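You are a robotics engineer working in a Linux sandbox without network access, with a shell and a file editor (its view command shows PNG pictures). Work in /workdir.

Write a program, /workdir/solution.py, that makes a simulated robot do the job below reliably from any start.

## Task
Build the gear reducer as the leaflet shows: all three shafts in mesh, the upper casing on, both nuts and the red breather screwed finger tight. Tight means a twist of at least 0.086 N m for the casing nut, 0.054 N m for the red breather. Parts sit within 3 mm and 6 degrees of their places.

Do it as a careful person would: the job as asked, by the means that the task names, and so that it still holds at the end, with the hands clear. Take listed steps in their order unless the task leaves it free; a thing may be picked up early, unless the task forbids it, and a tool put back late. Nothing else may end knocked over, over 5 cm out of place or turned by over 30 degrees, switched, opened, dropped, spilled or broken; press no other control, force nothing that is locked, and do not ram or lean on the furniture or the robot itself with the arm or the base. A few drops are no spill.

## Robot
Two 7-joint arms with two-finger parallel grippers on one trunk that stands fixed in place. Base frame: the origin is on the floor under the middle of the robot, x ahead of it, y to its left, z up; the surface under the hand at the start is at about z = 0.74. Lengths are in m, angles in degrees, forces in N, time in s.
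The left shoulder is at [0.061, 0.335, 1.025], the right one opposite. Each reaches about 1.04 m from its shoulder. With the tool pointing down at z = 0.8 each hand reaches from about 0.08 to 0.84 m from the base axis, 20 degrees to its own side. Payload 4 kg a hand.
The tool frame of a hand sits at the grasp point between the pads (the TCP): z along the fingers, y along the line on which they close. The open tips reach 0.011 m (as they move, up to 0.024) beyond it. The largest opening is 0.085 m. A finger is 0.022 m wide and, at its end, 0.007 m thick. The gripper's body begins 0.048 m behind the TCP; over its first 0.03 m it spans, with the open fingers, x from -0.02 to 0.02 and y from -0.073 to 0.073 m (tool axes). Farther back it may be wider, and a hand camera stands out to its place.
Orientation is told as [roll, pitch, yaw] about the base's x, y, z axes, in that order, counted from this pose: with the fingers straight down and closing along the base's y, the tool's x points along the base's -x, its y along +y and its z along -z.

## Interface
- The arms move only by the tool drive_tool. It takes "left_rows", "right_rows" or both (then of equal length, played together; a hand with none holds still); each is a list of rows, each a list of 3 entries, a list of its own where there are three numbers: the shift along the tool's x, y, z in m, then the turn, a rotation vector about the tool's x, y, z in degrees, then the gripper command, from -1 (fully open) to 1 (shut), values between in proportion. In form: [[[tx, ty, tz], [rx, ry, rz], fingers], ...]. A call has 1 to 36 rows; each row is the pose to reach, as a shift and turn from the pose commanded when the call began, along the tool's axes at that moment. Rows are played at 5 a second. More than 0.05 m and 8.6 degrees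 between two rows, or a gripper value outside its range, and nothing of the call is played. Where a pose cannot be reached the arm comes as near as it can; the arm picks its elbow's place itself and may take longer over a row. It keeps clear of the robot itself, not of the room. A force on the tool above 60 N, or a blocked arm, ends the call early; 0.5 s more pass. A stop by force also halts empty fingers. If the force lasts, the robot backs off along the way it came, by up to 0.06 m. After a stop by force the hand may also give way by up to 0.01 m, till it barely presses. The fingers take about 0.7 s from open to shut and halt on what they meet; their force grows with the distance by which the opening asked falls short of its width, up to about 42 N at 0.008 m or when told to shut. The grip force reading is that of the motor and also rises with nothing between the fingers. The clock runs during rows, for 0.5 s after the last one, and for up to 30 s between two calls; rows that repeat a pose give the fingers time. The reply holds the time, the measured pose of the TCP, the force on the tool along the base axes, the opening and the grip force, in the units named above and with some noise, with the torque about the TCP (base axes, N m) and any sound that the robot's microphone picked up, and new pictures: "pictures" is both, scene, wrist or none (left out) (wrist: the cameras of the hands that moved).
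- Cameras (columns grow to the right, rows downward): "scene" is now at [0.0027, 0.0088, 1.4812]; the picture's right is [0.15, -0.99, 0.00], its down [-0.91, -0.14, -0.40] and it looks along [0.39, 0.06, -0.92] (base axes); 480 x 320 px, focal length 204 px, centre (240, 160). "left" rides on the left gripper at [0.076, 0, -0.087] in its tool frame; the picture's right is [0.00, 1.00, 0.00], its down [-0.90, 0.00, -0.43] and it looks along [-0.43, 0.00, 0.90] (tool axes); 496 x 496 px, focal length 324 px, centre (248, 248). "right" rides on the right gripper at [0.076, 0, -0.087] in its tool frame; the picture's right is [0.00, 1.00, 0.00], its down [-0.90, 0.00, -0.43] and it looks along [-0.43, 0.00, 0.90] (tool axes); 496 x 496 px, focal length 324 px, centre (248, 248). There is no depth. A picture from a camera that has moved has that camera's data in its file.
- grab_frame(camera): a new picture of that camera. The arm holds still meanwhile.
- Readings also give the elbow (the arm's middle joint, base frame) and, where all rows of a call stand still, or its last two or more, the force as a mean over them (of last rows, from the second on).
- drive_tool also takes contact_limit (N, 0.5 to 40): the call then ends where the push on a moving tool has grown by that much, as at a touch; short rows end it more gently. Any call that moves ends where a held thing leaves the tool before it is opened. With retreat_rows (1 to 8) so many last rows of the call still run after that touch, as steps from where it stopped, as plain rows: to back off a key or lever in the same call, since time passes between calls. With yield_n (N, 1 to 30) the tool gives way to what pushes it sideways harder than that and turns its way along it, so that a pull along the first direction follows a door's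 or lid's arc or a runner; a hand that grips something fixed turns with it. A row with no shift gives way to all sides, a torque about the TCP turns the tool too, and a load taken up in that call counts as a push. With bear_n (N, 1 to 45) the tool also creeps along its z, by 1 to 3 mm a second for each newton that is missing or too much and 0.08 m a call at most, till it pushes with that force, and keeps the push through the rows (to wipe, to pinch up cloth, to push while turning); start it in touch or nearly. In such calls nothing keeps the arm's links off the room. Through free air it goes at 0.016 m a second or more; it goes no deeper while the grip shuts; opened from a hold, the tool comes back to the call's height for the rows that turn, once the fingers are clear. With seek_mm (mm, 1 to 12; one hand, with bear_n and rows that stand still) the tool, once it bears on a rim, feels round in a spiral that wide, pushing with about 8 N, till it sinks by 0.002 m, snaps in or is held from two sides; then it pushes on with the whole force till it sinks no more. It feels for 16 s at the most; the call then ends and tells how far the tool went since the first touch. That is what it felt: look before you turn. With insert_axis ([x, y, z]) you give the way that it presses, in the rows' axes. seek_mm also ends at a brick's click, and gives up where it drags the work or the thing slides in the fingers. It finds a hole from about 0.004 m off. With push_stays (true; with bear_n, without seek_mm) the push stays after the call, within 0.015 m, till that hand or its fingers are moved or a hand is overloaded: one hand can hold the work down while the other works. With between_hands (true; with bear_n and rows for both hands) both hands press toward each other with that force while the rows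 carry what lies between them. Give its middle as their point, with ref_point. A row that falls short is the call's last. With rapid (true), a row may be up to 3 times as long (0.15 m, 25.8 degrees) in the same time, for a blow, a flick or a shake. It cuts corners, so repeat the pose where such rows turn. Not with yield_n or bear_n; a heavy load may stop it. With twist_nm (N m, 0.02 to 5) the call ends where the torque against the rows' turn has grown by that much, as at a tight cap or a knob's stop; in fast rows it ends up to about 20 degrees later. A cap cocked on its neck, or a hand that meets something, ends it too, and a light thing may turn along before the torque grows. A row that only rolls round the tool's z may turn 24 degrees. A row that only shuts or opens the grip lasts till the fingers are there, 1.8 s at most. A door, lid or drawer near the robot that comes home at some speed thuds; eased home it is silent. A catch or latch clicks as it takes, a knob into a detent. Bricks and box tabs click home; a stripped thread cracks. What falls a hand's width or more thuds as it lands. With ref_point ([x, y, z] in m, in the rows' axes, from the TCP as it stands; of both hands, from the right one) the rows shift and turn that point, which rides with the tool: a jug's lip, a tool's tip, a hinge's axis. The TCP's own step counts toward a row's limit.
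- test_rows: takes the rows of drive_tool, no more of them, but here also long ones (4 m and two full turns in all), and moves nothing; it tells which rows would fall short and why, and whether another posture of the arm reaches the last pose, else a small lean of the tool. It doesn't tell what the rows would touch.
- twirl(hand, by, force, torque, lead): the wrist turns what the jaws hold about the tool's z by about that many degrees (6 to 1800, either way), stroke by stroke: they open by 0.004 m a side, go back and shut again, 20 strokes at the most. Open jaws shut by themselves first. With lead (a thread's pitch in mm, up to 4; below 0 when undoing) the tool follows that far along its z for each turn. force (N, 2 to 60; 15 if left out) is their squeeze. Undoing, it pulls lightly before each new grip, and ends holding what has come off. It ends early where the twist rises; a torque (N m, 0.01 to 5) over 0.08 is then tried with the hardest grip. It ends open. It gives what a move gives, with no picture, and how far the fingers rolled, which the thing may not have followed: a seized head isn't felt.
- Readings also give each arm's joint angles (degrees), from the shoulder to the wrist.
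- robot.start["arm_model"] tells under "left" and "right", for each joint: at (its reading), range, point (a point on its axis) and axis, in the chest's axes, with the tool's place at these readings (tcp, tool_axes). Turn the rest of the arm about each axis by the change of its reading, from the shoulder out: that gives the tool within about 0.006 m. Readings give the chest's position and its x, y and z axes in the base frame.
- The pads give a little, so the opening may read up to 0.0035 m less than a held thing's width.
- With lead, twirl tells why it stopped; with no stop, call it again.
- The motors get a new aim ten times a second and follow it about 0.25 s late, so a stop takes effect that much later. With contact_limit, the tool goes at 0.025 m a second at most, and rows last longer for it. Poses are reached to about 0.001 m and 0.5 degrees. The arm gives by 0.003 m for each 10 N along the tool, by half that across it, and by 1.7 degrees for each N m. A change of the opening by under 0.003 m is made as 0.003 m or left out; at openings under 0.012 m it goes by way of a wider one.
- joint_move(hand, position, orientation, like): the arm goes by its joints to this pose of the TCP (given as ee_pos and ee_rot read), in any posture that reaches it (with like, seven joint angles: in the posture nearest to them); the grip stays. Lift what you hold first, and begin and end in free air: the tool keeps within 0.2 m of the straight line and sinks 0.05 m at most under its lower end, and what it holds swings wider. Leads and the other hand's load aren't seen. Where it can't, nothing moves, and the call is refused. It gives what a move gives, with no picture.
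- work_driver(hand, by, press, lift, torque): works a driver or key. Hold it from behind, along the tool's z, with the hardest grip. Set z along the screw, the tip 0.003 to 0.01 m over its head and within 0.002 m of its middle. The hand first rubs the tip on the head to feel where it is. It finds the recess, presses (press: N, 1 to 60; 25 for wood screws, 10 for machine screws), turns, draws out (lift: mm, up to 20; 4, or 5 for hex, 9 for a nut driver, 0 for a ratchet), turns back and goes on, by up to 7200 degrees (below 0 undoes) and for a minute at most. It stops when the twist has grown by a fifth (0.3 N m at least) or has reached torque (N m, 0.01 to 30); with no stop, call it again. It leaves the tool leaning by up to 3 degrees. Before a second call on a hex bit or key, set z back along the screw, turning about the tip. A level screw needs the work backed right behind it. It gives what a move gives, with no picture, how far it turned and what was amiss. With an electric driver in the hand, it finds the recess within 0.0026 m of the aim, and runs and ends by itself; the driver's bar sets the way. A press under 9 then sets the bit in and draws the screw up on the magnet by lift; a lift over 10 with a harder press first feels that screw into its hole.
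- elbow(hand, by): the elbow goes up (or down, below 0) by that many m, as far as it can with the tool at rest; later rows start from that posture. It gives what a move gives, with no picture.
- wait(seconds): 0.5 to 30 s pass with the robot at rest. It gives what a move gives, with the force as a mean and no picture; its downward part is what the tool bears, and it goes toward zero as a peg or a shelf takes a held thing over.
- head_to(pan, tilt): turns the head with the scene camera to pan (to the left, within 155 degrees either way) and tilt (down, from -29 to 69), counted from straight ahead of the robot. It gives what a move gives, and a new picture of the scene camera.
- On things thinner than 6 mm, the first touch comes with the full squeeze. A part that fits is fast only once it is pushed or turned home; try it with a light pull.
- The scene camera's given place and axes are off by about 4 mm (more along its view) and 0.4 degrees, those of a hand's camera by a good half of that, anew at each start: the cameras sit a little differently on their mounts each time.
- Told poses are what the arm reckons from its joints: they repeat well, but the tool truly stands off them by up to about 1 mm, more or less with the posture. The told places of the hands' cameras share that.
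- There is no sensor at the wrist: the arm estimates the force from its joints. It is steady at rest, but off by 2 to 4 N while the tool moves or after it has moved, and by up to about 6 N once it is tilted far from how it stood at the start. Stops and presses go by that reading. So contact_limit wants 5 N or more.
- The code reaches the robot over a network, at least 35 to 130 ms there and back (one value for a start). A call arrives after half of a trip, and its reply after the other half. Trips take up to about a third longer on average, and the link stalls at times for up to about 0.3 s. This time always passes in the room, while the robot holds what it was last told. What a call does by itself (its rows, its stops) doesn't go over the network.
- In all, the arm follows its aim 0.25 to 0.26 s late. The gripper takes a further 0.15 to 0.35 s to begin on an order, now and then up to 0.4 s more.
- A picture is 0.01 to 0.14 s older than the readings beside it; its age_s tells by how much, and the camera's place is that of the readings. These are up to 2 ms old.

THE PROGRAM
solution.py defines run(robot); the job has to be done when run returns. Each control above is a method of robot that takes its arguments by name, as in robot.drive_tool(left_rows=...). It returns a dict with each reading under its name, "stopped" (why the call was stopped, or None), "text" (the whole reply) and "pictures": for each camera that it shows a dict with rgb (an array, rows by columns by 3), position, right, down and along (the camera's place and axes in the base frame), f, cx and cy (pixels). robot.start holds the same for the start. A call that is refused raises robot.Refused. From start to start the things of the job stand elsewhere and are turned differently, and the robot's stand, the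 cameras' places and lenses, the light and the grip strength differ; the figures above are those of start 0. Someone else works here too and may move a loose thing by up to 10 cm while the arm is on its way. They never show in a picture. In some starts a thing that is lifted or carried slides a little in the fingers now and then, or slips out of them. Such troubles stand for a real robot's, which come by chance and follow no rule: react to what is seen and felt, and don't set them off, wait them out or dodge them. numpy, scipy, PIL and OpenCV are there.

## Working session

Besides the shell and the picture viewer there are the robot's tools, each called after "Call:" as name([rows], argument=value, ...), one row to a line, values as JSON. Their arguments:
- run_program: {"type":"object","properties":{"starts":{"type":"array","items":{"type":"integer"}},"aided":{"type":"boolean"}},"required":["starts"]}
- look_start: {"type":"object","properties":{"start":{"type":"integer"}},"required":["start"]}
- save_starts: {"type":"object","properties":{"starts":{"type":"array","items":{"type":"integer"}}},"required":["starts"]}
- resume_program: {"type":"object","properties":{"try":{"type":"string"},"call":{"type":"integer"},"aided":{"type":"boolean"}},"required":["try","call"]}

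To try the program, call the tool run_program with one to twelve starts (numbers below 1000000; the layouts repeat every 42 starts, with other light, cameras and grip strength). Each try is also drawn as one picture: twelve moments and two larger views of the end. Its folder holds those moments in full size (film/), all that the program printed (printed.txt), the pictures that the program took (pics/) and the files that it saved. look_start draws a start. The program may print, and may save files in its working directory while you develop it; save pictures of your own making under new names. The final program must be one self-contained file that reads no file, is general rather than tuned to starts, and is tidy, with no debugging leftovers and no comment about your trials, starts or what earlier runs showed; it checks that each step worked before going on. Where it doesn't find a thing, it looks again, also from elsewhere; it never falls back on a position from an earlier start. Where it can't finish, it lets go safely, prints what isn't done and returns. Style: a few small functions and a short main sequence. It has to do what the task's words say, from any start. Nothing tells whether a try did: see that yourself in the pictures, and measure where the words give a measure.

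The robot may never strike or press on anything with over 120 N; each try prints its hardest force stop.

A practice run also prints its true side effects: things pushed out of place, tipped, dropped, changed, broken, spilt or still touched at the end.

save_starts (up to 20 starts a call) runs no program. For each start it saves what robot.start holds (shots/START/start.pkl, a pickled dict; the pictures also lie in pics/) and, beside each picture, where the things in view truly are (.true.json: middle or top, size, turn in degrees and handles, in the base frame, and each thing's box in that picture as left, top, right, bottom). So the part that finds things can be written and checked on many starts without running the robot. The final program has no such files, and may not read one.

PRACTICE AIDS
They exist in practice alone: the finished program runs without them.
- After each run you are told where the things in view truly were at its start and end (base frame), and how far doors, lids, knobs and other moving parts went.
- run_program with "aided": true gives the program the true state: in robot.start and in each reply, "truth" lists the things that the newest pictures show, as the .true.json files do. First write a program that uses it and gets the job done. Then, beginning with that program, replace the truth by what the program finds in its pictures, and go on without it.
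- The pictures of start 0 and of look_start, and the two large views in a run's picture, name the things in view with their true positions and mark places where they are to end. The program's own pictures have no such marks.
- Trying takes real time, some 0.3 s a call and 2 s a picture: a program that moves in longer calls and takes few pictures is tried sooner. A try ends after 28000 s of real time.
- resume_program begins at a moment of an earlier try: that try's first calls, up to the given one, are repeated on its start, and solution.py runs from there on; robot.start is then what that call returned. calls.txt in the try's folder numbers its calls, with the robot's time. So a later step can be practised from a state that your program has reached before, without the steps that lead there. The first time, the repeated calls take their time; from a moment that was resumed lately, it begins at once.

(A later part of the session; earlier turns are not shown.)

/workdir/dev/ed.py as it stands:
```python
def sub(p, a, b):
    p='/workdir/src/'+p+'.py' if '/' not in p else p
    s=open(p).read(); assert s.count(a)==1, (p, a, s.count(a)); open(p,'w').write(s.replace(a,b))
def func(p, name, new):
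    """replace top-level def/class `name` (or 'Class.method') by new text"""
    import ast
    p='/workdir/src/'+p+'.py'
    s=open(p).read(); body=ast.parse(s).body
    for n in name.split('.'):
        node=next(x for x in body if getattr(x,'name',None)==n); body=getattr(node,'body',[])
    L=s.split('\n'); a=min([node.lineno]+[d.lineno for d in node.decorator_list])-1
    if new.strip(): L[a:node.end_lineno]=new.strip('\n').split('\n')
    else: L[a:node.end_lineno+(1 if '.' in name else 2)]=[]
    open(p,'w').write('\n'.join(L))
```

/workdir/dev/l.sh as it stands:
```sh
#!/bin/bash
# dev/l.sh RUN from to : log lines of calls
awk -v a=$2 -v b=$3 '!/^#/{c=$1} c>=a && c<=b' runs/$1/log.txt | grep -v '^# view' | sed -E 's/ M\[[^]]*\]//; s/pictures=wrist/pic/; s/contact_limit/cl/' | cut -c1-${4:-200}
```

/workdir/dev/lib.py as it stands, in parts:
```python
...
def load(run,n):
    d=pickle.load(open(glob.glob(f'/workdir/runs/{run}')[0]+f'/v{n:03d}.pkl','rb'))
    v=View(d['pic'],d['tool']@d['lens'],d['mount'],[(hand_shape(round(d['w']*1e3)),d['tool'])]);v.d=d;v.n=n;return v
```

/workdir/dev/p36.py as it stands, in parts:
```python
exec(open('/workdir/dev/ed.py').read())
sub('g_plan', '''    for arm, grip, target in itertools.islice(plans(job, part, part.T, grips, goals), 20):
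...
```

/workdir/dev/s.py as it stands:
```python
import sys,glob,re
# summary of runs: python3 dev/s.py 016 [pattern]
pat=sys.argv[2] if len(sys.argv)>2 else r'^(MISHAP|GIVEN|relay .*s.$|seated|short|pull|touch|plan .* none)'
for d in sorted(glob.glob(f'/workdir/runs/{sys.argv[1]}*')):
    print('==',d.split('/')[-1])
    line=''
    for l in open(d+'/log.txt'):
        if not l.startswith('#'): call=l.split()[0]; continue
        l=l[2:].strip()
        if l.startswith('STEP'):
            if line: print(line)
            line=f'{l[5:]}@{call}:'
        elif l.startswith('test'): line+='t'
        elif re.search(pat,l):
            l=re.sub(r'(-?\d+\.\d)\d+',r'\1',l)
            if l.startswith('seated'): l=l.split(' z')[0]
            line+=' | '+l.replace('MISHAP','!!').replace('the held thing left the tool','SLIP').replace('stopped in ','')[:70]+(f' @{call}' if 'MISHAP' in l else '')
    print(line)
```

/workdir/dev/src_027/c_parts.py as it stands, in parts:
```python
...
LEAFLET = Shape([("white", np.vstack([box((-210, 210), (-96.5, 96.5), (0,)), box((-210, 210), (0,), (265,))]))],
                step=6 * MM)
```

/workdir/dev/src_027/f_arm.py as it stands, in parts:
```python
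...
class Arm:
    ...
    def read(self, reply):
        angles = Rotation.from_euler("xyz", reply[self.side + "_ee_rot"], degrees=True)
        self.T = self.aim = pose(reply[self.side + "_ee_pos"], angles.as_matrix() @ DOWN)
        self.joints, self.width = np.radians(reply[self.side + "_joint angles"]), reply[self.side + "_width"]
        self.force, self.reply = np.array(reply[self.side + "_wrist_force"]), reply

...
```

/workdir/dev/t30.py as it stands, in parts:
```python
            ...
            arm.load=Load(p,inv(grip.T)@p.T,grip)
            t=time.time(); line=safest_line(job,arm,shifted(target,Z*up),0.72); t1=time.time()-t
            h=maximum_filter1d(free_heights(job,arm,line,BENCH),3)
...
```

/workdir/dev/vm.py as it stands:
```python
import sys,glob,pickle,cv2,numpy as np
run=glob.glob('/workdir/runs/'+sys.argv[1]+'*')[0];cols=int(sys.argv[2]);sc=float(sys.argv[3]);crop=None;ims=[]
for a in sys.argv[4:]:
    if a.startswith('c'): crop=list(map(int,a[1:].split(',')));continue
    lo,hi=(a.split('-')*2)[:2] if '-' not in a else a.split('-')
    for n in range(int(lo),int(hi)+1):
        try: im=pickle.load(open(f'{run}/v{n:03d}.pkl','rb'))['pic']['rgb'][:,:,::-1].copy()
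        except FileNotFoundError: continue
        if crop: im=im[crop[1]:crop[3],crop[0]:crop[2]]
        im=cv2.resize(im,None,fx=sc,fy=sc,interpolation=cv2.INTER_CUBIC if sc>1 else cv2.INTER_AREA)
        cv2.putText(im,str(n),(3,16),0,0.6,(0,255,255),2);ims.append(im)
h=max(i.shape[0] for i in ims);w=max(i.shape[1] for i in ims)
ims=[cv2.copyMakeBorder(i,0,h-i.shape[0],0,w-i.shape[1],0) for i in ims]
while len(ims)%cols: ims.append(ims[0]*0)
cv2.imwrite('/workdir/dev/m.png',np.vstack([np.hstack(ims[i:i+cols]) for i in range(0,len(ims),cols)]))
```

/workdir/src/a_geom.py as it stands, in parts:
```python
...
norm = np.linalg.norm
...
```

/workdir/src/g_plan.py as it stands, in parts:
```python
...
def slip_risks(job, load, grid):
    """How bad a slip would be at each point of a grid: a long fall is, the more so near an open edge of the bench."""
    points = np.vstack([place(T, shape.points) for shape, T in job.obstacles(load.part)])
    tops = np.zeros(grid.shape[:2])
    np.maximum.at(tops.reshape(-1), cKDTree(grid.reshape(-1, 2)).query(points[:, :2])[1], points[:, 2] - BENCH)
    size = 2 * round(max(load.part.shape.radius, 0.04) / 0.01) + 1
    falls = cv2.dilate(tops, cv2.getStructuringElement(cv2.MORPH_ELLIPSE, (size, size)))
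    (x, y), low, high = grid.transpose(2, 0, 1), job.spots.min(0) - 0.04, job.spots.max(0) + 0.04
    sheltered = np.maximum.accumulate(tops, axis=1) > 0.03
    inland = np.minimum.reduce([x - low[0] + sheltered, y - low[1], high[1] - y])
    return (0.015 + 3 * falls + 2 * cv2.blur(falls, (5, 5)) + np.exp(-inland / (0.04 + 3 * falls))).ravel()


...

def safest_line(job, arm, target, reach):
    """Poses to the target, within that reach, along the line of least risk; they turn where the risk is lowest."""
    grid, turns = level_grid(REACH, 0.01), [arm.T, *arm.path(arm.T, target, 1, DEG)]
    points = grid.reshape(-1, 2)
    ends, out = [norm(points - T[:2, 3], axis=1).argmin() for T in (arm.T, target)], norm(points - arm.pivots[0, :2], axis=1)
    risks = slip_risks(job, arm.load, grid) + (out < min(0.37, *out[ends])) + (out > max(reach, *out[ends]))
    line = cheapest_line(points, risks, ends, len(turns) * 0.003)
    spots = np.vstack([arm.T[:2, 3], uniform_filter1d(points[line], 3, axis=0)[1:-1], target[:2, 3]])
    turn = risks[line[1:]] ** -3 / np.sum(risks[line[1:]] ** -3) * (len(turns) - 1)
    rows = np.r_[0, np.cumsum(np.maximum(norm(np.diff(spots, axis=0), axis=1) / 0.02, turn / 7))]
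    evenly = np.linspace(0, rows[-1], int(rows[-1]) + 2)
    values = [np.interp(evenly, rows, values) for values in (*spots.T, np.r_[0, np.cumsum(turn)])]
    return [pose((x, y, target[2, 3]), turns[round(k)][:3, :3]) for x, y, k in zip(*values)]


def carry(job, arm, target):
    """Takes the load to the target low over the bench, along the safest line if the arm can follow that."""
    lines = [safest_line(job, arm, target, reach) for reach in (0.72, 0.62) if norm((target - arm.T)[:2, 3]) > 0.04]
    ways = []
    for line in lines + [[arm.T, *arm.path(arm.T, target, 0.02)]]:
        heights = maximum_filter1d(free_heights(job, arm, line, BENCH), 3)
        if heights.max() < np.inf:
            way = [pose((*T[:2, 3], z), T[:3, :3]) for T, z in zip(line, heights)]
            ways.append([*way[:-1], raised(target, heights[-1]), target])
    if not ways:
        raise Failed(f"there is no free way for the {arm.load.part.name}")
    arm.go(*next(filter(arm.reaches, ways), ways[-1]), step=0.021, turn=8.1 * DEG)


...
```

Call:
run_program(starts=[57,48,63,64,65,66], aided=true)

```text
start 57: the program ran to its end; ended at 1331 s after 544 calls; force stops 0; side effects: none; picture: runs/028_start57/film.png
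truly, at the start (base frame, m): output shaft middle [0.394, 0.076, 0.762], turned 128.0 degrees; countershaft middle [0.667, 0.471, 0.772], turned 108.0 degrees; pinion shaft middle [0.679, 0.379, 0.782], turned -119.0 degrees; upper casing middle [0.656, -0.283, 0.764], turned -66.0 degrees; casing nut middle [0.437, -0.136, 0.745], turned 28.0 degrees; casing nut middle [0.678, -0.095, 0.745], turned 179.0 degrees; red breather middle [0.429, -0.245, 0.75], turned -24.0 degrees; shaft rest middle [0.653, 0.304, 0.758], turned -119.0 degrees; plug block middle [0.495, -0.28, 0.746], turned -90.0 degrees
truly, at the end (base frame, m): upper casing middle [0.53, 0.042, 0.818], turned -90.0 degrees; plug block middle [0.495, -0.28, 0.746], turned -90.0 degrees
the left arm: stopped in row 4 (left hand): the held thing left the tool
the red breather is not where it was
The gear reducer is built.

start 48: the program ran to its end; ended at 1328 s after 482 calls; force stops 0; side effects: none; picture: runs/028_start48/film.png
truly, at the start (base frame, m): output shaft middle [0.667, 0.137, 0.762], turned 30.0 degrees; countershaft middle [0.425, 0.14, 0.772], turned 154.0 degrees; pinion shaft middle [0.608, 0.463, 0.782], turned -56.0 degrees; upper casing middle [0.747, -0.238, 0.764], turned -131.0 degrees; casing nut middle [0.431, -0.248, 0.745], turned 65.0 degrees; casing nut middle [0.705, -0.083, 0.745], turned -139.0 degrees; red breather middle [0.638, -0.082, 0.75], turned -160.0 degrees; plug block middle [0.545, -0.23, 0.746], turned -90.0 degrees; shaft rest middle [0.663, 0.406, 0.758], turned -56.0 degrees
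truly, at the end (base frame, m): output shaft middle [0.595, 0.055, 0.794], turned -90.0 degrees; pinion shaft middle [0.566, 0.145, 0.794], turned -90.0 degrees; upper casing middle [0.58, 0.092, 0.818], turned -90.0 degrees; casing nut middle [0.58, 0.192, 0.821], turned 161.0 degrees; red breather middle [0.58, 0.078, 0.848], turned 96.0 degrees; shaft rest middle [0.663, 0.406, 0.758], turned -56.0 degrees
the fingers missed the casing nut
The gear reducer is built.

start 63: the program ran to its end; ended at 1133 s after 392 calls; force stops 0; side effects: none; picture: runs/028_start63/film.png
truly, at the start (base frame, m): output shaft middle [0.673, 0.114, 0.762], turned 54.0 degrees; countershaft middle [0.609, 0.001, 0.772], turned 88.0 degrees; pinion shaft middle [0.521, 0.237, 0.782], turned -85.0 degrees; upper casing middle [0.676, -0.412, 0.764], turned 111.0 degrees; casing nut middle [0.469, 0.077, 0.745], turned 90.0 degrees; casing nut middle [0.702, -0.241, 0.745], turned 98.0 degrees; red breather middle [0.473, -0.483, 0.75], turned 2.0 degrees; shaft rest middle [0.542, 0.161, 0.758], turned -85.0 degrees; plug block middle [0.495, -0.43, 0.746], turned -90.0 degrees
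truly, at the end (base frame, m): output shaft middle [0.545, -0.145, 0.794], turned -90.0 degrees; pinion shaft middle [0.516, -0.055, 0.794], turned -90.0 degrees; upper casing middle [0.53, -0.109, 0.818], turned -90.0 degrees; casing nut middle [0.53, -0.008, 0.821], turned 110.0 degrees; plug block middle [0.495, -0.43, 0.746], turned -90.0 degrees
The gear reducer is built.

start 64: the program ran to its end; ended at 1173 s after 396 calls; force stops 0; side effects: none; picture: runs/028_start64/film.png
truly, at the start (base frame, m): output shaft middle [0.585, 0.352, 0.762], turned -109.0 degrees; countershaft middle [0.313, 0.137, 0.772], turned 48.0 degrees; pinion shaft middle [0.363, 0.436, 0.782], turned -109.0 degrees; upper casing middle [0.595, -0.118, 0.764], turned 90.0 degrees; casing nut middle [0.478, -0.354, 0.745], turned 89.0 degrees; red breather middle [0.384, -0.135, 0.75], turned 47.0 degrees; shaft rest middle [0.351, 0.358, 0.758], turned -109.0 degrees; plug block middle [0.395, -0.28, 0.746], turned -90.0 degrees; leaflet middle [0.782, 0.172, 0.873], turned -95.0 degrees
truly, at the end (base frame, m): output shaft middle [0.445, 0.005, 0.794], turned -90.0 degrees; pinion shaft middle [0.416, 0.095, 0.794], turned -90.0 degrees; upper casing middle [0.431, 0.042, 0.818], turned -90.0 degrees; casing nut middle [0.43, -0.058, 0.821], turned 154.0 degrees; red breather middle [0.431, 0.028, 0.848], turned -49.0 degrees; shaft rest middle [0.351, 0.358, 0.758], turned -109.0 degrees; plug block middle [0.395, -0.28, 0.746], turned -90.0 degrees
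The gear reducer is built.

start 65: the program ran to its end; ended at 1330 s after 811 calls; force stops 0; side effects: gr output on the floor; picture: runs/028_start65/film.png
truly, at the start (base frame, m): output shaft middle [0.329, -0.081, 0.762], turned 22.0 degrees; countershaft middle [0.658, 0.27, 0.772], turned 124.0 degrees; pinion shaft middle [0.426, 0.279, 0.782], turned -68.0 degrees; upper casing middle [0.627, -0.119, 0.764], turned 64.0 degrees; casing nut middle [0.344, -0.216, 0.745], turned -33.0 degrees; casing nut middle [0.318, -0.027, 0.745], turned -160.0 degrees; red breather middle [0.305, -0.306, 0.75], turned -11.0 degrees; plug block middle [0.445, -0.38, 0.746], turned -90.0 degrees; shaft rest middle [0.467, 0.212, 0.758], turned -68.0 degrees
truly, at the end (base frame, m): countershaft middle [0.658, 0.27, 0.772], turned 124.0 degrees; pinion shaft middle [0.426, 0.279, 0.782], turned -68.0 degrees; upper casing middle [0.627, -0.119, 0.764], turned 64.0 degrees; red breather middle [0.305, -0.306, 0.75], turned -11.0 degrees; plug block middle [0.445, -0.38, 0.746], turned -90.0 degrees
the right arm: stopped in row 27 (right hand): the held thing left the tool
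the output shaft was not found
the output shaft was not found
the output shaft was not found
the output shaft was not found
the output shaft was not found
the output shaft was not found
Not done: output shaft, countershaft, pinion shaft, upper casing, casing nut, casing nut, red breather

start 66: the program ran to its end; ended at 1174 s after 413 calls; force stops 0; side effects: none; picture: runs/028_start66/film.png
truly, at the start (base frame, m): output shaft middle [0.501, 0.305, 0.777], turned -58.0 degrees; countershaft middle [0.627, 0.108, 0.772], turned 150.0 degrees; pinion shaft middle [0.562, 0.404, 0.782], turned -104.0 degrees; upper casing middle [0.595, -0.174, 0.764], turned 175.0 degrees; casing nut middle [0.33, 0.056, 0.745], turned -8.0 degrees; casing nut middle [0.666, 0.032, 0.745], turned -2.0 degrees; red breather middle [0.371, -0.003, 0.75], turned 77.0 degrees; shaft rest middle [0.557, 0.325, 0.758], turned -104.0 degrees; plug block middle [0.445, -0.28, 0.746], turned -90.0 degrees
truly, at the end (base frame, m): upper casing middle [0.481, 0.042, 0.818], turned -90.0 degrees; red breather middle [0.481, 0.028, 0.848], turned -1.0 degrees; plug block middle [0.445, -0.28, 0.746], turned -90.0 degrees; shaft rest middle [0.557, 0.325, 0.758], turned -104.0 degrees
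The gear reducer is built.
```

```bash
cd /workdir; python3 dev/s.py 028 '^(MISHAP|GIVEN|relay .*s.$|plan .* none)' | grep '!!\|==\|none\|relay\|:t'; grep -n "left the tool" -B8 -A5 runs/028_start65/log.txt | sed -E 's/ M\[[^]]*\]//' | cut -c1-300 | head -20; grep -m1 "find lower" runs/028_start65/log.txt; python3 dev/t30.py 028_start65 | head -1
```

```text
== 028_start48
7 casing nut@260: | plan casing nut none | !! the fingers missed the casing nut @273
9 red breather@381: | plan red breather none | relay red breather [8.4s]
== 028_start57
2 output shaft@95: | !! the left arm: row 4 (left hand): SLIP @110
9 red breather@390:tt | !! the red breather is not where it was @408
== 028_start63
== 028_start64
== 028_start65
2 output shaft@96: | !! the right arm: row 27 (right hand): SLIP @114
3 output shaft@114: | !! the output shaft was not found @230
4 output shaft@230: | !! the output shaft was not found @344
5 output shaft@344: | !! the output shaft was not found @462
6 output shaft@462: | !! the output shaft was not found @576
7 output shaft@576: | !! the output shaft was not found @690
8 output shaft@690: | !! the output shaft was not found @808
== 028_start66
8 red breather@309: | plan red breather none | relay red breather [7.7s]
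138-107 187.2 r D 3 p[322.5 -67.3 833.6] r[-24.2 0.0 22.3] F[-1.4 3.0 0.0] w67.2 g0.0 q[59.0 36.0 -2.0 107.0 24.0 56.0 124.0]   
139-108 188.2 r D 2 p[325.2 -76.2 809.6] r[-24.2 0.0 22.3] F[-0.2 4.2 0.6] w67.2 g0.0 q[58.0 38.0 -2.0 109.0 26.0 51.0 123.0]   
140-109 190.1 r D 7 contact_limit=10 p[328.9 -83.7 791.6] r[-24.2 0.0 22.7] F[-2.0 2.2 0.3] w67.2 g0.2 q[58.0 40.0 -1.0 110.0 28.0 48.0 122.0]   
141-110 191.9 r D 3 p[328.9 -83.3 791.9] r[-24.3 0.0 22.7] F[-1.6 0.7 0.9] w55.9 g36.9 q[58.0 40.0 -1.0 110.0 27.0 48.0 122.0]   
142-111 193.2 r D 4 p[328.7 -82.9 805.9] r[-24.2 0.0 22.7] F[0.5 1.2 -5.8] w55.9 g36.2 q[58.0 38.0 -1.0 110.0 26.0 50.0 124.0]   
143-112 194.0 r D 1 pictures=wrist p[328.6 -83.1 805.7] r[-24.2 0.0 22.7] F[0.5 1.2 -5.9] w55.9 g36.8 q[58.0 38.0 -1.0 110.0 26.0 50.0 124.0]   
144-# view 34
145-# check_load OUTPUT v[34] [333.0, -92.3, 782.5] z[0.349, -0.84, 0.415] x[0.276, -0.331, -0.902] moved [0.1, 0.3, 0.1] [-0.4, -0.0, 0.0] s[0.7]
146:114 201.0 r D 29 p[470.6 -92.2 870.2] r[-0.1 0.0 -88.7] F[-0.9 1.1 0.6] w13.3 g1.7 q[42.0 34.0 18.0 96.0 -13.0 52.0 73.0] STOP stopped in row 27 (right hand): the held thing left the tool; the commanded pose is now the measured one  
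147:# carry FAILED the right arm: stopped in row 27 (right hand): the held thing left the tool
148:# MISHAP the right arm: stopped in row 27 (right hand): the held thing left the tool
149-# ENDED 2 call 114 cpu 2
150-# STEP 3 output shaft
151-115 202.1 r wait seconds=0.5 p[470.6 -92.1 870.2] r[-0.1 0.0 -88.7] F[-0.6 1.5 0.7] w0.0 g27.8 q[42.0 34.0 18.0 96.0 -13.0 52.0 72.0]   heard: thud
152-116 203.6 r D 3 p[470.6 -92.1 870.2] r[-0.1 0.0 -88.7] F[-0.6 1.5 0.7] w10.9 g0.1 q[42.0 34.0 18.0 96.0 -13.0 52.0 72.0]   
153-117 205.2 r D 5 p[471.0 -92.3 915.4] r[-0.1 0.0 -88.7] F[-1.5 2.3 -0.1] w10.9 g0.0 q[42.0 30.0 18.0 93.0 -11.0 59.0 71.0]   
# find lower casing [479.2, -58.0, 788.0] z[-0.001, -0.0, 1.0] x[0.003, -1.0, -0.0] [3.7s]
028_start65 output shaft right 24 0.0 0.3s room 25 maxturn 5.8 high rows 7 max 73
```

View /workdir/dev/m.png

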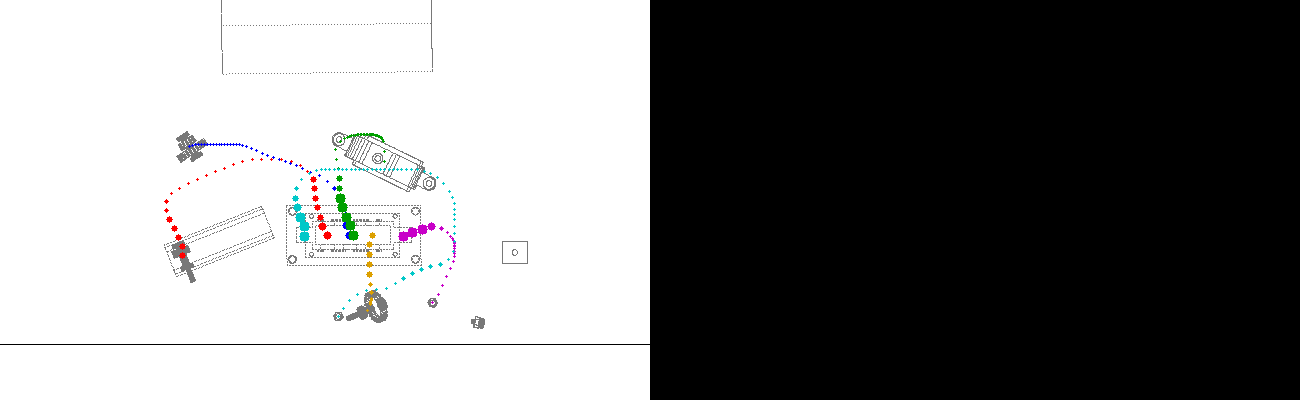

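```bash
cd /workdir && cat > dev/p37.py <<'EOF'
exec(open('/workdir/dev/ed.py').read())
sub('g_plan', "    return (0.015 + 3 * falls + 2 * cv2.blur(falls, (5, 5)) + np.exp(-inland / (0.04 + 3 * falls))).ravel()",
"""    rolls_off = (1 + 50 * falls) * np.exp(-inland / (0.04 + 3 * falls))
    return (0.015 + 3 * falls + 2 * cv2.blur(falls, (5, 5)) + rolls_off).ravel()""")
sub('g_plan', "slip_risks(job, arm.load, grid) + (out < min(0.37, *out[ends])) + (out > max(reach, *out[ends]))", "slip_risks(job, arm.load, grid) + 9 * ((out < min(0.37, *out[ends])) | (out > max(reach, *out[ends])))")
EOF
python3 dev/p37.py; python3 dev/t30.py 028_start65 028_start57 026_start53 027_start61 027_start60 027_start62 028_start64 026_start55 | cut -c5- | grep shaft; dev/l.sh 028_start48 260 274 230 | sed -E 's/ F\[[^]]*\]//'
```

```text
start65 output shaft right 27 0.0 0.4s room 23 maxturn 5.8 high rows 7 max 73
start65 countershaft left 40 0.0 0.4s room 47 maxturn 7.0 high rows 7 max 93
start65 pinion shaft left 29 0.0 0.5s room 24 maxturn 2.9 high rows 14 max 83
start57 output shaft left 54 0.0 0.5s room 12 maxturn 6.0 high rows 9 max 73
start57 countershaft left 43 0.0 0.5s room 10 maxturn 6.9 high rows 9 max 93
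start57 pinion shaft left 25 0.0 0.5s room 10 maxturn 4.8 high rows 14 max 83
start53 output shaft left 57 0.0 0.5s room 32 maxturn 5.8 high rows 16 max 73
start53 countershaft left 36 0.0 0.4s room 36 maxturn 7.0 high rows 6 max 93
start53 pinion shaft left 32 0.0 0.4s room 34 maxturn 1.7 high rows 13 max 83
start61 output shaft left 39 0.0 0.5s room -86 maxturn 5.3 high rows 21 max 73
start61 countershaft left 22 0.0 0.4s room 29 maxturn 6.9 high rows 7 max 93
start61 pinion shaft left 27 0.0 0.4s room 22 maxturn 0.7 high rows 14 max 83
start60 output shaft left 23 0.0 0.3s room 38 maxturn 5.1 high rows 6 max 73
start60 countershaft left 61 0.0 0.6s room 22 maxturn 6.9 high rows 11 max 93
start60 pinion shaft left 27 0.0 0.4s room 28 maxturn 1.9 high rows 14 max 83
start62 output shaft right 21 0.0 0.3s room 37 maxturn 5.4 high rows 6 max 73
start62 countershaft right 33 0.0 0.5s room 34 maxturn 6.9 high rows 15 max 93
start62 pinion shaft left 26 0.0 0.5s room 30 maxturn 1.8 high rows 15 max 83
start64 output shaft left 24 0.0 0.3s room 38 maxturn 2.8 high rows 6 max 73
start64 countershaft right 37 0.0 0.4s room 6 maxturn 7.0 high rows 10 max 93
start64 pinion shaft left 28 0.0 0.4s room 19 maxturn 1.9 high rows 14 max 83
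start55 output shaft right 41 0.0 0.3s room 17 maxturn 6.1 high rows 7 max 73
start55 countershaft left 22 0.0 0.3s room 44 maxturn 7.0 high rows 6 max 93
start55 pinion shaft left 28 0.0 0.4s room 31 maxturn 0.8 high rows 14 max 83
260 621.3 r D 1 pic p[579.2 -6.5 916.3] r[0.0 4.9 -90.2] w84.8 g0.0 q[19.0 48.0 -24.0 62.0 15.0 71.0 50.0]   
# settle casing nut v[64, 65] [580.2, -8.6, 821.2] z[-0.0, -0.0, 1.0] x[0.749, 0.663, 0.0] moved [0.6, -0.4, -0.5] s[0.72, 0.69]
# true_up UPPER v[64, 65] [580.4, 91.7, 793.7] z[-0.0, -0.0, 1.0] x[-0.007, -1.0, -0.0] moved [-0.0, -0.2, -1.0] [0.0, 0.0, 0.1] s[0.59, 0.55]
# seated [0.3, 0.5, 0.5] z[-0.0, -0.0, 1.0] x[-0.668, 0.744, -0.0]
# DONE 6 call 260 cpu 2
# STEP 7 casing nut
262 624.8 r D 13 p[810.9 -51.6 851.9] r[0.0 34.8 -134.9] w84.8 g0.2 q[5.0 61.0 -23.0 56.0 2.0 35.0 33.0]   
263 625.5 r D 1 pic p[810.7 -51.6 851.5] r[0.0 34.7 -134.9] w84.8 g0.0 q[5.0 61.0 -23.0 56.0 2.0 35.0 33.0]   
265 628.5 r D 11 p[802.1 -25.8 854.2] r[22.8 13.3 -86.4] w84.8 g0.1 q[13.0 63.0 -22.0 46.0 18.0 48.0 63.0]   
266 629.3 r D 1 pic p[801.9 -25.6 854.5] r[22.8 13.3 -86.4] w84.8 g0.0 q[13.0 63.0 -22.0 46.0 18.0 48.0 63.0]   
# settle casing nut v[66, 67] [846.1, -17.5, 748.1] z[-0.053, 0.999, 0.0] x[0.0, 0.0, -1.0] moved [0.8, -0.7, -0.0] s[0.45, 0.15]
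# settle casing nut v[66, 67] [845.2, -17.5, 748.3] z[-0.046, 0.993, 0.105] x[0.224, -0.092, 0.97] moved [-0.1, -0.7, -0.9] s[0.58, 0.25]
# plan casing nut none
# plan casing nut right grip [834.3, -20.0, 768.3] z[0.495, 0.114, -0.861] x[-0.868, 0.013, -0.497] to [490.7, -133.3, 768.3] z[-0.486, 0.149, -0.861] x[0.745, -0.445, -0.497]
268 663.2 r D 16 p[812.0 -25.0 806.5] r[7.0 -29.7 -1.1] w84.8 g0.2 q[14.0 66.0 -27.0 53.0 46.0 40.0 131.0]   
269 664.0 r D 1 pic p[812.1 -25.0 806.8] r[7.0 -29.7 -1.2] w84.8 g0.0 q[14.0 66.0 -27.0 53.0 46.0 40.0 131.0]   
# reach_for NUT v[68] [844.5, -17.4, 748.3] z[-0.037, 0.993, 0.115] x[0.225, -0.104, 0.969] moved [-0.7, 0.1, -1.0] [0.6, 0.1, -0.5] s[0.3]
270 666.0 r D 3 p[812.1 -25.0 806.7] r[7.0 -29.7 -1.1] w21.2 g0.1 q[14.0 66.0 -27.0 53.0 46.0 40.0 131.0]   
271 667.0 r D 2 p[823.9 -21.9 784.8] r[7.6 -29.7 -1.4] w21.2 g0.1 q[15.0 70.0 -27.0 49.0 46.0 39.0 132.0]   
272 669.4 r D 7 cl=10 p[833.4 -19.8 768.7] r[7.8 -29.9 -1.5] w21.2 g0.1 q[15.0 72.0 -27.0 46.0 46.0 39.0 134.0] STOP stopped in row 7 (right hand): the force on the tool changed by as much as was asked; the command
273 671.2 r D 3 p[832.5 -20.0 769.0] r[7.8 -29.9 -1.5] w0.0 g35.1 q[15.0 72.0 -27.0 46.0 46.0 39.0 134.0]   
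# relay FAILED the fingers missed the casing nut
# MISHAP the fingers missed the casing nut
# ENDED 7 call 273 cpu 36
# STEP 8 casing nut
274 672.2 r wait seconds=0.5 p[832.5 -20.0 769.2] r[7.8 -29.9 -1.5] w0.0 g35.3 q[15.0 72.0 -27.0 46.0 46.0 39.0 134.0]   
```

View /workdir/dev/m.png

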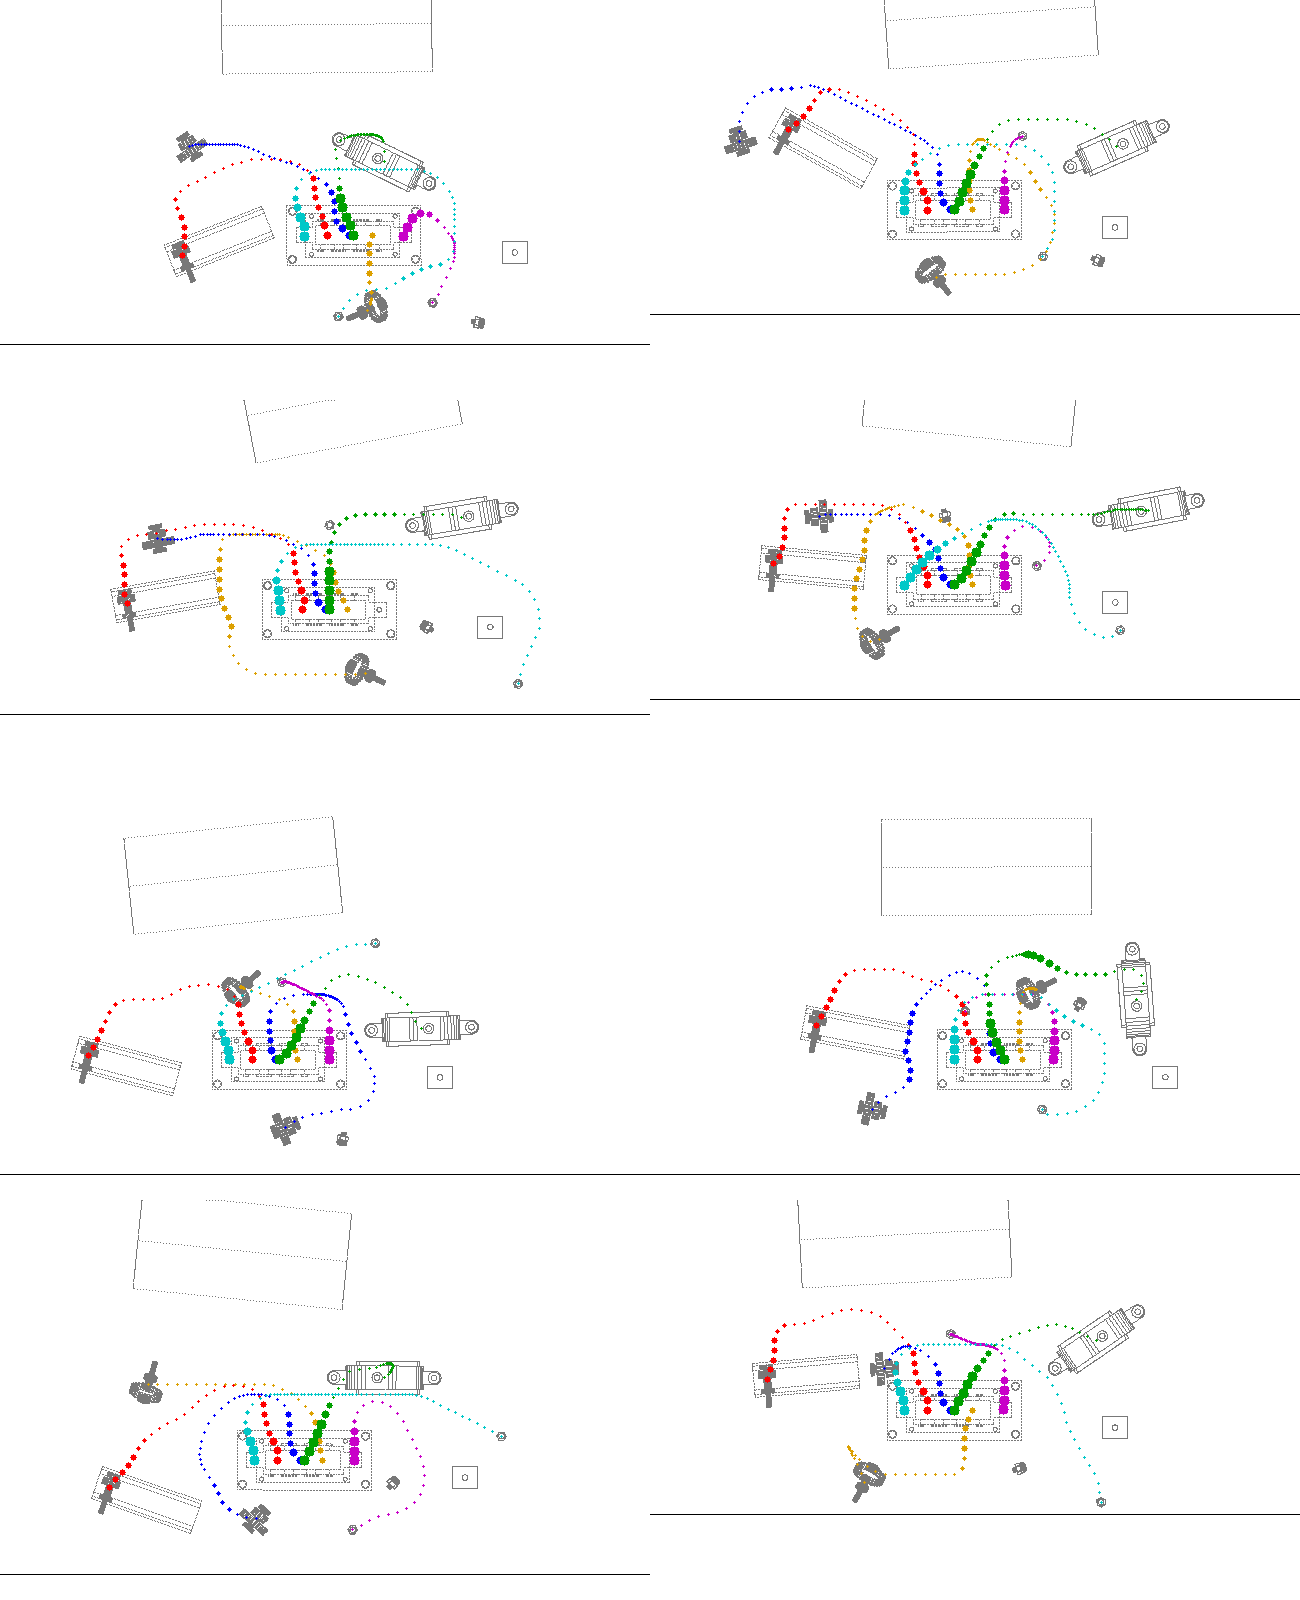

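```bash
cd /workdir && cat > dev/p38.py <<'EOF'
exec(open('/workdir/dev/ed.py').read())
sub('g_plan', "def safest_line(job, arm, target, reach):", "def safest_line(job, arm, target, near, far):")
sub('g_plan', '"""Poses to the target, within that reach, along the line of least risk; they turn where the risk is lowest."""', '"""Poses to the target along the line of least risk, so near to and far from the shoulder; turns where it\'s safe."""')
sub('g_plan', "(out < min(0.37, *out[ends])) | (out > max(reach, *out[ends]))", "(out < min(near, *out[ends])) | (out > max(far, *out[ends]))")
sub('g_plan', "lines = [safest_line(job, arm, target, reach) for reach in (0.72, 0.62) if norm((target - arm.T)[:2, 3]) > 0.04]",
"""bands = ((0.31, 0.72), (0.37, 0.72), (0.37, 0.62)) if norm((target - arm.T)[:2, 3]) > 0.04 else ()
    lines = [safest_line(job, arm, target, *band) for band in bands]""")
EOF
python3 dev/p38.py; sed -i 's/shifted(target,Z\*up),0.72)/shifted(target,Z*up),0.31,0.72)/' dev/t30.py; python3 dev/t30.py 028_start65 026_start55 | cut -c5- | grep output;  grep -n "likeness\|find \|still" runs/028_start48/log.txt | cut -c1-140; grep -n "settle casing nut" runs/028_start48/log.txt | cut -c1-170 | head -4; python3 dev/vm.py 028_start48 3 1 66-68
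```

```text
start65 output shaft right 59 0.0 0.6s room 3 maxturn 5.8 high rows 14 max 73
start55 output shaft right 41 0.0 0.3s room 17 maxturn 6.1 high rows 7 max 73
63:# likeness lower casing [0.39]
64:# find lower casing [581.5, 92.6, 792.5] z[0.002, 0.0, 1.0] x[0.005, -1.0, 0.0] [3.7s]
105:# likeness upper casing [0.41]
106:# find upper casing [747.0, -237.8, 740.6] z[0.005, -0.003, 1.0] x[-0.66, -0.751, 0.001] [2.9s]
107:# likeness shaft rest [0.57]
108:# find shaft rest [662.7, 406.4, 741.1] z[-0.0, 0.0, 1.0] x[-0.56, 0.829, -0.0] [1.3s]
109:# likeness plug block [0.58]
110:# find plug block [545.1, -229.8, 752.3] z[-0.0, -0.0, 1.0] x[0.001, 1.0, 0.0] [2.4s]
111:# likeness output shaft [0.37]
112:# find output shaft [674.3, 125.9, 768.8] z[0.471, -0.773, 0.426] x[0.318, -0.301, -0.899] [7.7s]
113:# likeness pinion shaft [0.42]
114:# find pinion shaft [619.1, 471.5, 781.3] z[0.829, 0.558, -0.009] x[-0.021, 0.015, -1.0] [4.7s]
115:# likeness countershaft [0.36]
116:# find countershaft [425.4, 140.4, 773.3] z[-0.436, -0.9, -0.0] x[0.131, -0.063, -0.989] [8.6s]
117:# likeness red breather [0.45]
118:# find red breather [639.9, -87.6, 749.2] z[-0.349, 0.937, 0.014] x[-0.796, -0.289, -0.531] [7.3s]
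119:# likeness casing nut [0.6]
120:# find casing nut [705.7, -83.7, 744.7] z[-0.016, -0.002, 1.0] x[0.978, 0.208, 0.016] [3.7s]
121:# likeness casing nut [0.21]
122:# find casing nut [845.3, -16.8, 749.2] z[0.061, -0.991, -0.121] x[0.898, 0.001, 0.441] [3.4s]
456:# still shaft rest 0.55
457:# still plug block 0.66
458:# still red breather 0.42
459:# still casing nut 0.0
460:# likeness casing nut [0.49, 0.0]
461:# find casing nut [431.4, -247.3, 746.6] z[-0.075, -0.006, 0.997] x[0.908, -0.414, 0.066] [10.7s]
318:# settle casing nut v[59, 60] [705.4, -83.7, 744.8] z[0.0, -0.0, 1.0] x[0.985, 0.172, -0.0] moved [-0.4, -0.0, 0.0] s[0.58, 0.51]
369:# settle casing nut v[64, 65] [580.2, -8.6, 821.2] z[-0.0, -0.0, 1.0] x[0.749, 0.663, 0.0] moved [0.6, -0.4, -0.5] s[0.72, 0.69]
380:# settle casing nut v[66, 67] [846.1, -17.5, 748.1] z[-0.053, 0.999, 0.0] x[0.0, 0.0, -1.0] moved [0.8, -0.7, -0.0] s[0.45, 0.15]
381:# settle casing nut v[66, 67] [845.2, -17.5, 748.3] z[-0.046, 0.993, 0.105] x[0.224, -0.092, 0.97] moved [-0.1, -0.7, -0.9] s[0.58, 0.25]
```

View /workdir/dev/m.png

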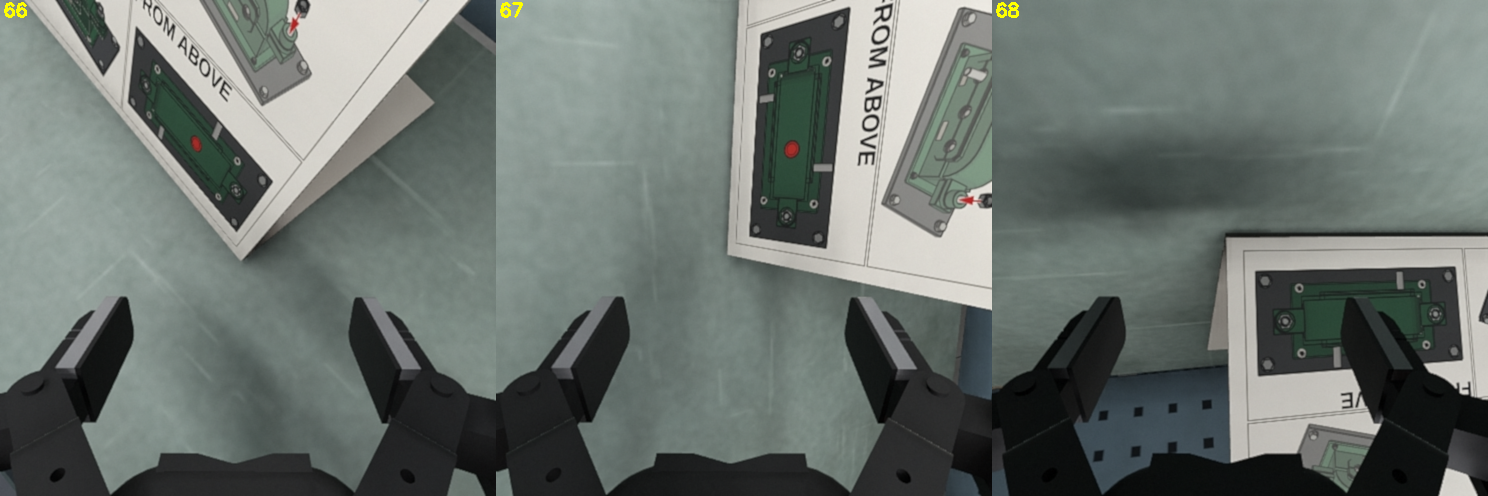

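```bash
cd /workdir && cat > dev/t31.py <<'EOF'
import glob,pickle,re,numpy as np
for d in sorted(glob.glob('/workdir/runs/02[3678]*')+glob.glob('/workdir/runs/018*')):
    s=sorted(glob.glob(d+'/s[0-9]*.pkl'))
    if not s: continue
    tr=[t for t in pickle.load(open(s[-1],'rb'))['truth'] or [] if t['name']=='leaflet']
    L=open(d+'/log.txt').read()
    a=re.search(r'# find_leaflet \[([^]]*)\].* x\[([^]]*)\]',L); b=re.search(r'# get_bearings LEAFLET v\[[^]]*\] \[([^]]*)\] z.*? x\[([^]]*)\]',L)
    if not tr or not a: print(d,tr and tr[0],a); continue
    t=tr[0]; c=np.array(t['centre'])*1e3
    def e(m): x=eval(m.group(2)); return np.round(np.array(eval(m.group(1)))[:2]-c[:2]).tolist(), round(np.degrees(np.arctan2(x[1],x[0])))
    print(d[-11:],c.round(),t.get('size'),{k:v for k,v in t.items() if 'turn' in k or 'yaw' in k},e(a),e(b))
EOF
python3 dev/t31.py
```

```text
/workdir/runs/018_start42 [] <re.Match object; span=(724, 797), match='# find_leaflet [850.0, 37.1, 740.0] z[0.0, 0.0, 1>
/workdir/runs/018_start44 [] <re.Match object; span=(569, 645), match='# find_leaflet [794.0, -160.0, 740.0] z[0.0, 0.0,>
/workdir/runs/018_start46 [] <re.Match object; span=(727, 803), match='# find_leaflet [844.9, -167.7, 740.0] z[0.0, 0.0,>
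/workdir/runs/018_start47 [] <re.Match object; span=(726, 801), match='# find_leaflet [947.0, -53.1, 740.0] z[0.0, 0.0, >
/workdir/runs/018_start49 [] <re.Match object; span=(567, 642), match='# find_leaflet [886.2, 179.2, 740.0] z[0.0, 0.0, >
/workdir/runs/018_start51 [] <re.Match object; span=(719, 792), match='# find_leaflet [942.8, -72.3, 740.0] z[0.0, 0.0, >
/workdir/runs/023_start3 [] <re.Match object; span=(567, 640), match='# find_leaflet [859.6, -42.9, 740.0] z[0.0, 0.0, >
/workdir/runs/023_start43 [] <re.Match object; span=(726, 802), match='# find_leaflet [980.9, -247.7, 740.0] z[0.0, 0.0,>
/workdir/runs/023_start48 [] <re.Match object; span=(711, 786), match='# find_leaflet [1026.0, 184.3, 740.0] z[0.0, 0.0,>
/workdir/runs/023_start5 [] <re.Match object; span=(725, 800), match='# find_leaflet [919.8, -48.0, 740.0] z[0.0, 0.0, >
/workdir/runs/023_start50 [] <re.Match object; span=(565, 637), match='# find_leaflet [927.4, 60.8, 740.0] z[0.0, 0.0, 1>
/workdir/runs/023_start52 [] <re.Match object; span=(725, 797), match='# find_leaflet [806.2, 48.0, 740.0] z[0.0, 0.0, 1>
/workdir/runs/026_start43 [] <re.Match object; span=(726, 802), match='# find_leaflet [980.9, -247.7, 740.0] z[0.0, 0.0,>
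/workdir/runs/026_start48 [] <re.Match object; span=(708, 783), match='# find_leaflet [1023.4, 179.2, 740.0] z[0.0, 0.0,>
/workdir/runs/026_start53 [] <re.Match object; span=(568, 643), match='# find_leaflet [967.4, -55.7, 740.0] z[0.0, 0.0, >
/workdir/runs/026_start54 [] <re.Match object; span=(730, 805), match='# find_leaflet [983.8, -39.7, 740.0] z[0.0, 0.0, >
/workdir/runs/026_start55 [] <re.Match object; span=(711, 784), match='# find_leaflet [882.3, 147.2, 740.0] z[0.0, 0.0, >
/workdir/runs/026_start56 [] <re.Match object; span=(706, 780), match='# find_leaflet [856.4, 74.9, 740.0] z[0.0, 0.0, 1>
/workdir/runs/027_start57 [] <re.Match object; span=(567, 641), match='# find_leaflet [926.2, -14.1, 740.0] z[0.0, 0.0, >
/workdir/runs/027_start58 [] <re.Match object; span=(727, 801), match='# find_leaflet [903.4, -92.8, 740.0] z[0.0, 0.0, >
/workdir/runs/027_start59 [] <re.Match object; span=(567, 641), match='# find_leaflet [988.9, -37.1, 740.0] z[0.0, 0.0, >
/workdir/runs/027_start60 [] <re.Match object; span=(724, 799), match='# find_leaflet [804.9, 179.2, 740.0] z[0.0, 0.0, >
/workdir/runs/027_start61 [] <re.Match object; span=(572, 644), match='# find_leaflet [970.0, 7.7, 740.0] z[0.0, 0.0, 1.>
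/workdir/runs/027_start62 [] <re.Match object; span=(565, 639), match='# find_leaflet [812.6, -26.9, 740.0] z[0.0, 0.0, >
/workdir/runs/028_start48 [] <re.Match object; span=(709, 784), match='# find_leaflet [1023.4, 179.2, 740.0] z[0.0, 0.0,>
/workdir/runs/028_start57 [] <re.Match object; span=(567, 641), match='# find_leaflet [926.2, -14.1, 740.0] z[0.0, 0.0, >
/workdir/runs/028_start63 [] <re.Match object; span=(730, 806), match='# find_leaflet [959.8, -147.2, 740.0] z[0.0, 0.0,>
/workdir/runs/028_start64 [] <re.Match object; span=(729, 802), match='# find_leaflet [847.4, 167.7, 740.0] z[0.0, 0.0, >
/workdir/runs/028_start65 [] <re.Match object; span=(729, 801), match='# find_leaflet [897.0, -7.7, 740.0] z[0.0, 0.0, 1>
/workdir/runs/028_start66 [] <re.Match object; span=(712, 786), match='# find_leaflet [908.6, 184.3, 740.0] z[0.0, 0.0, >
```

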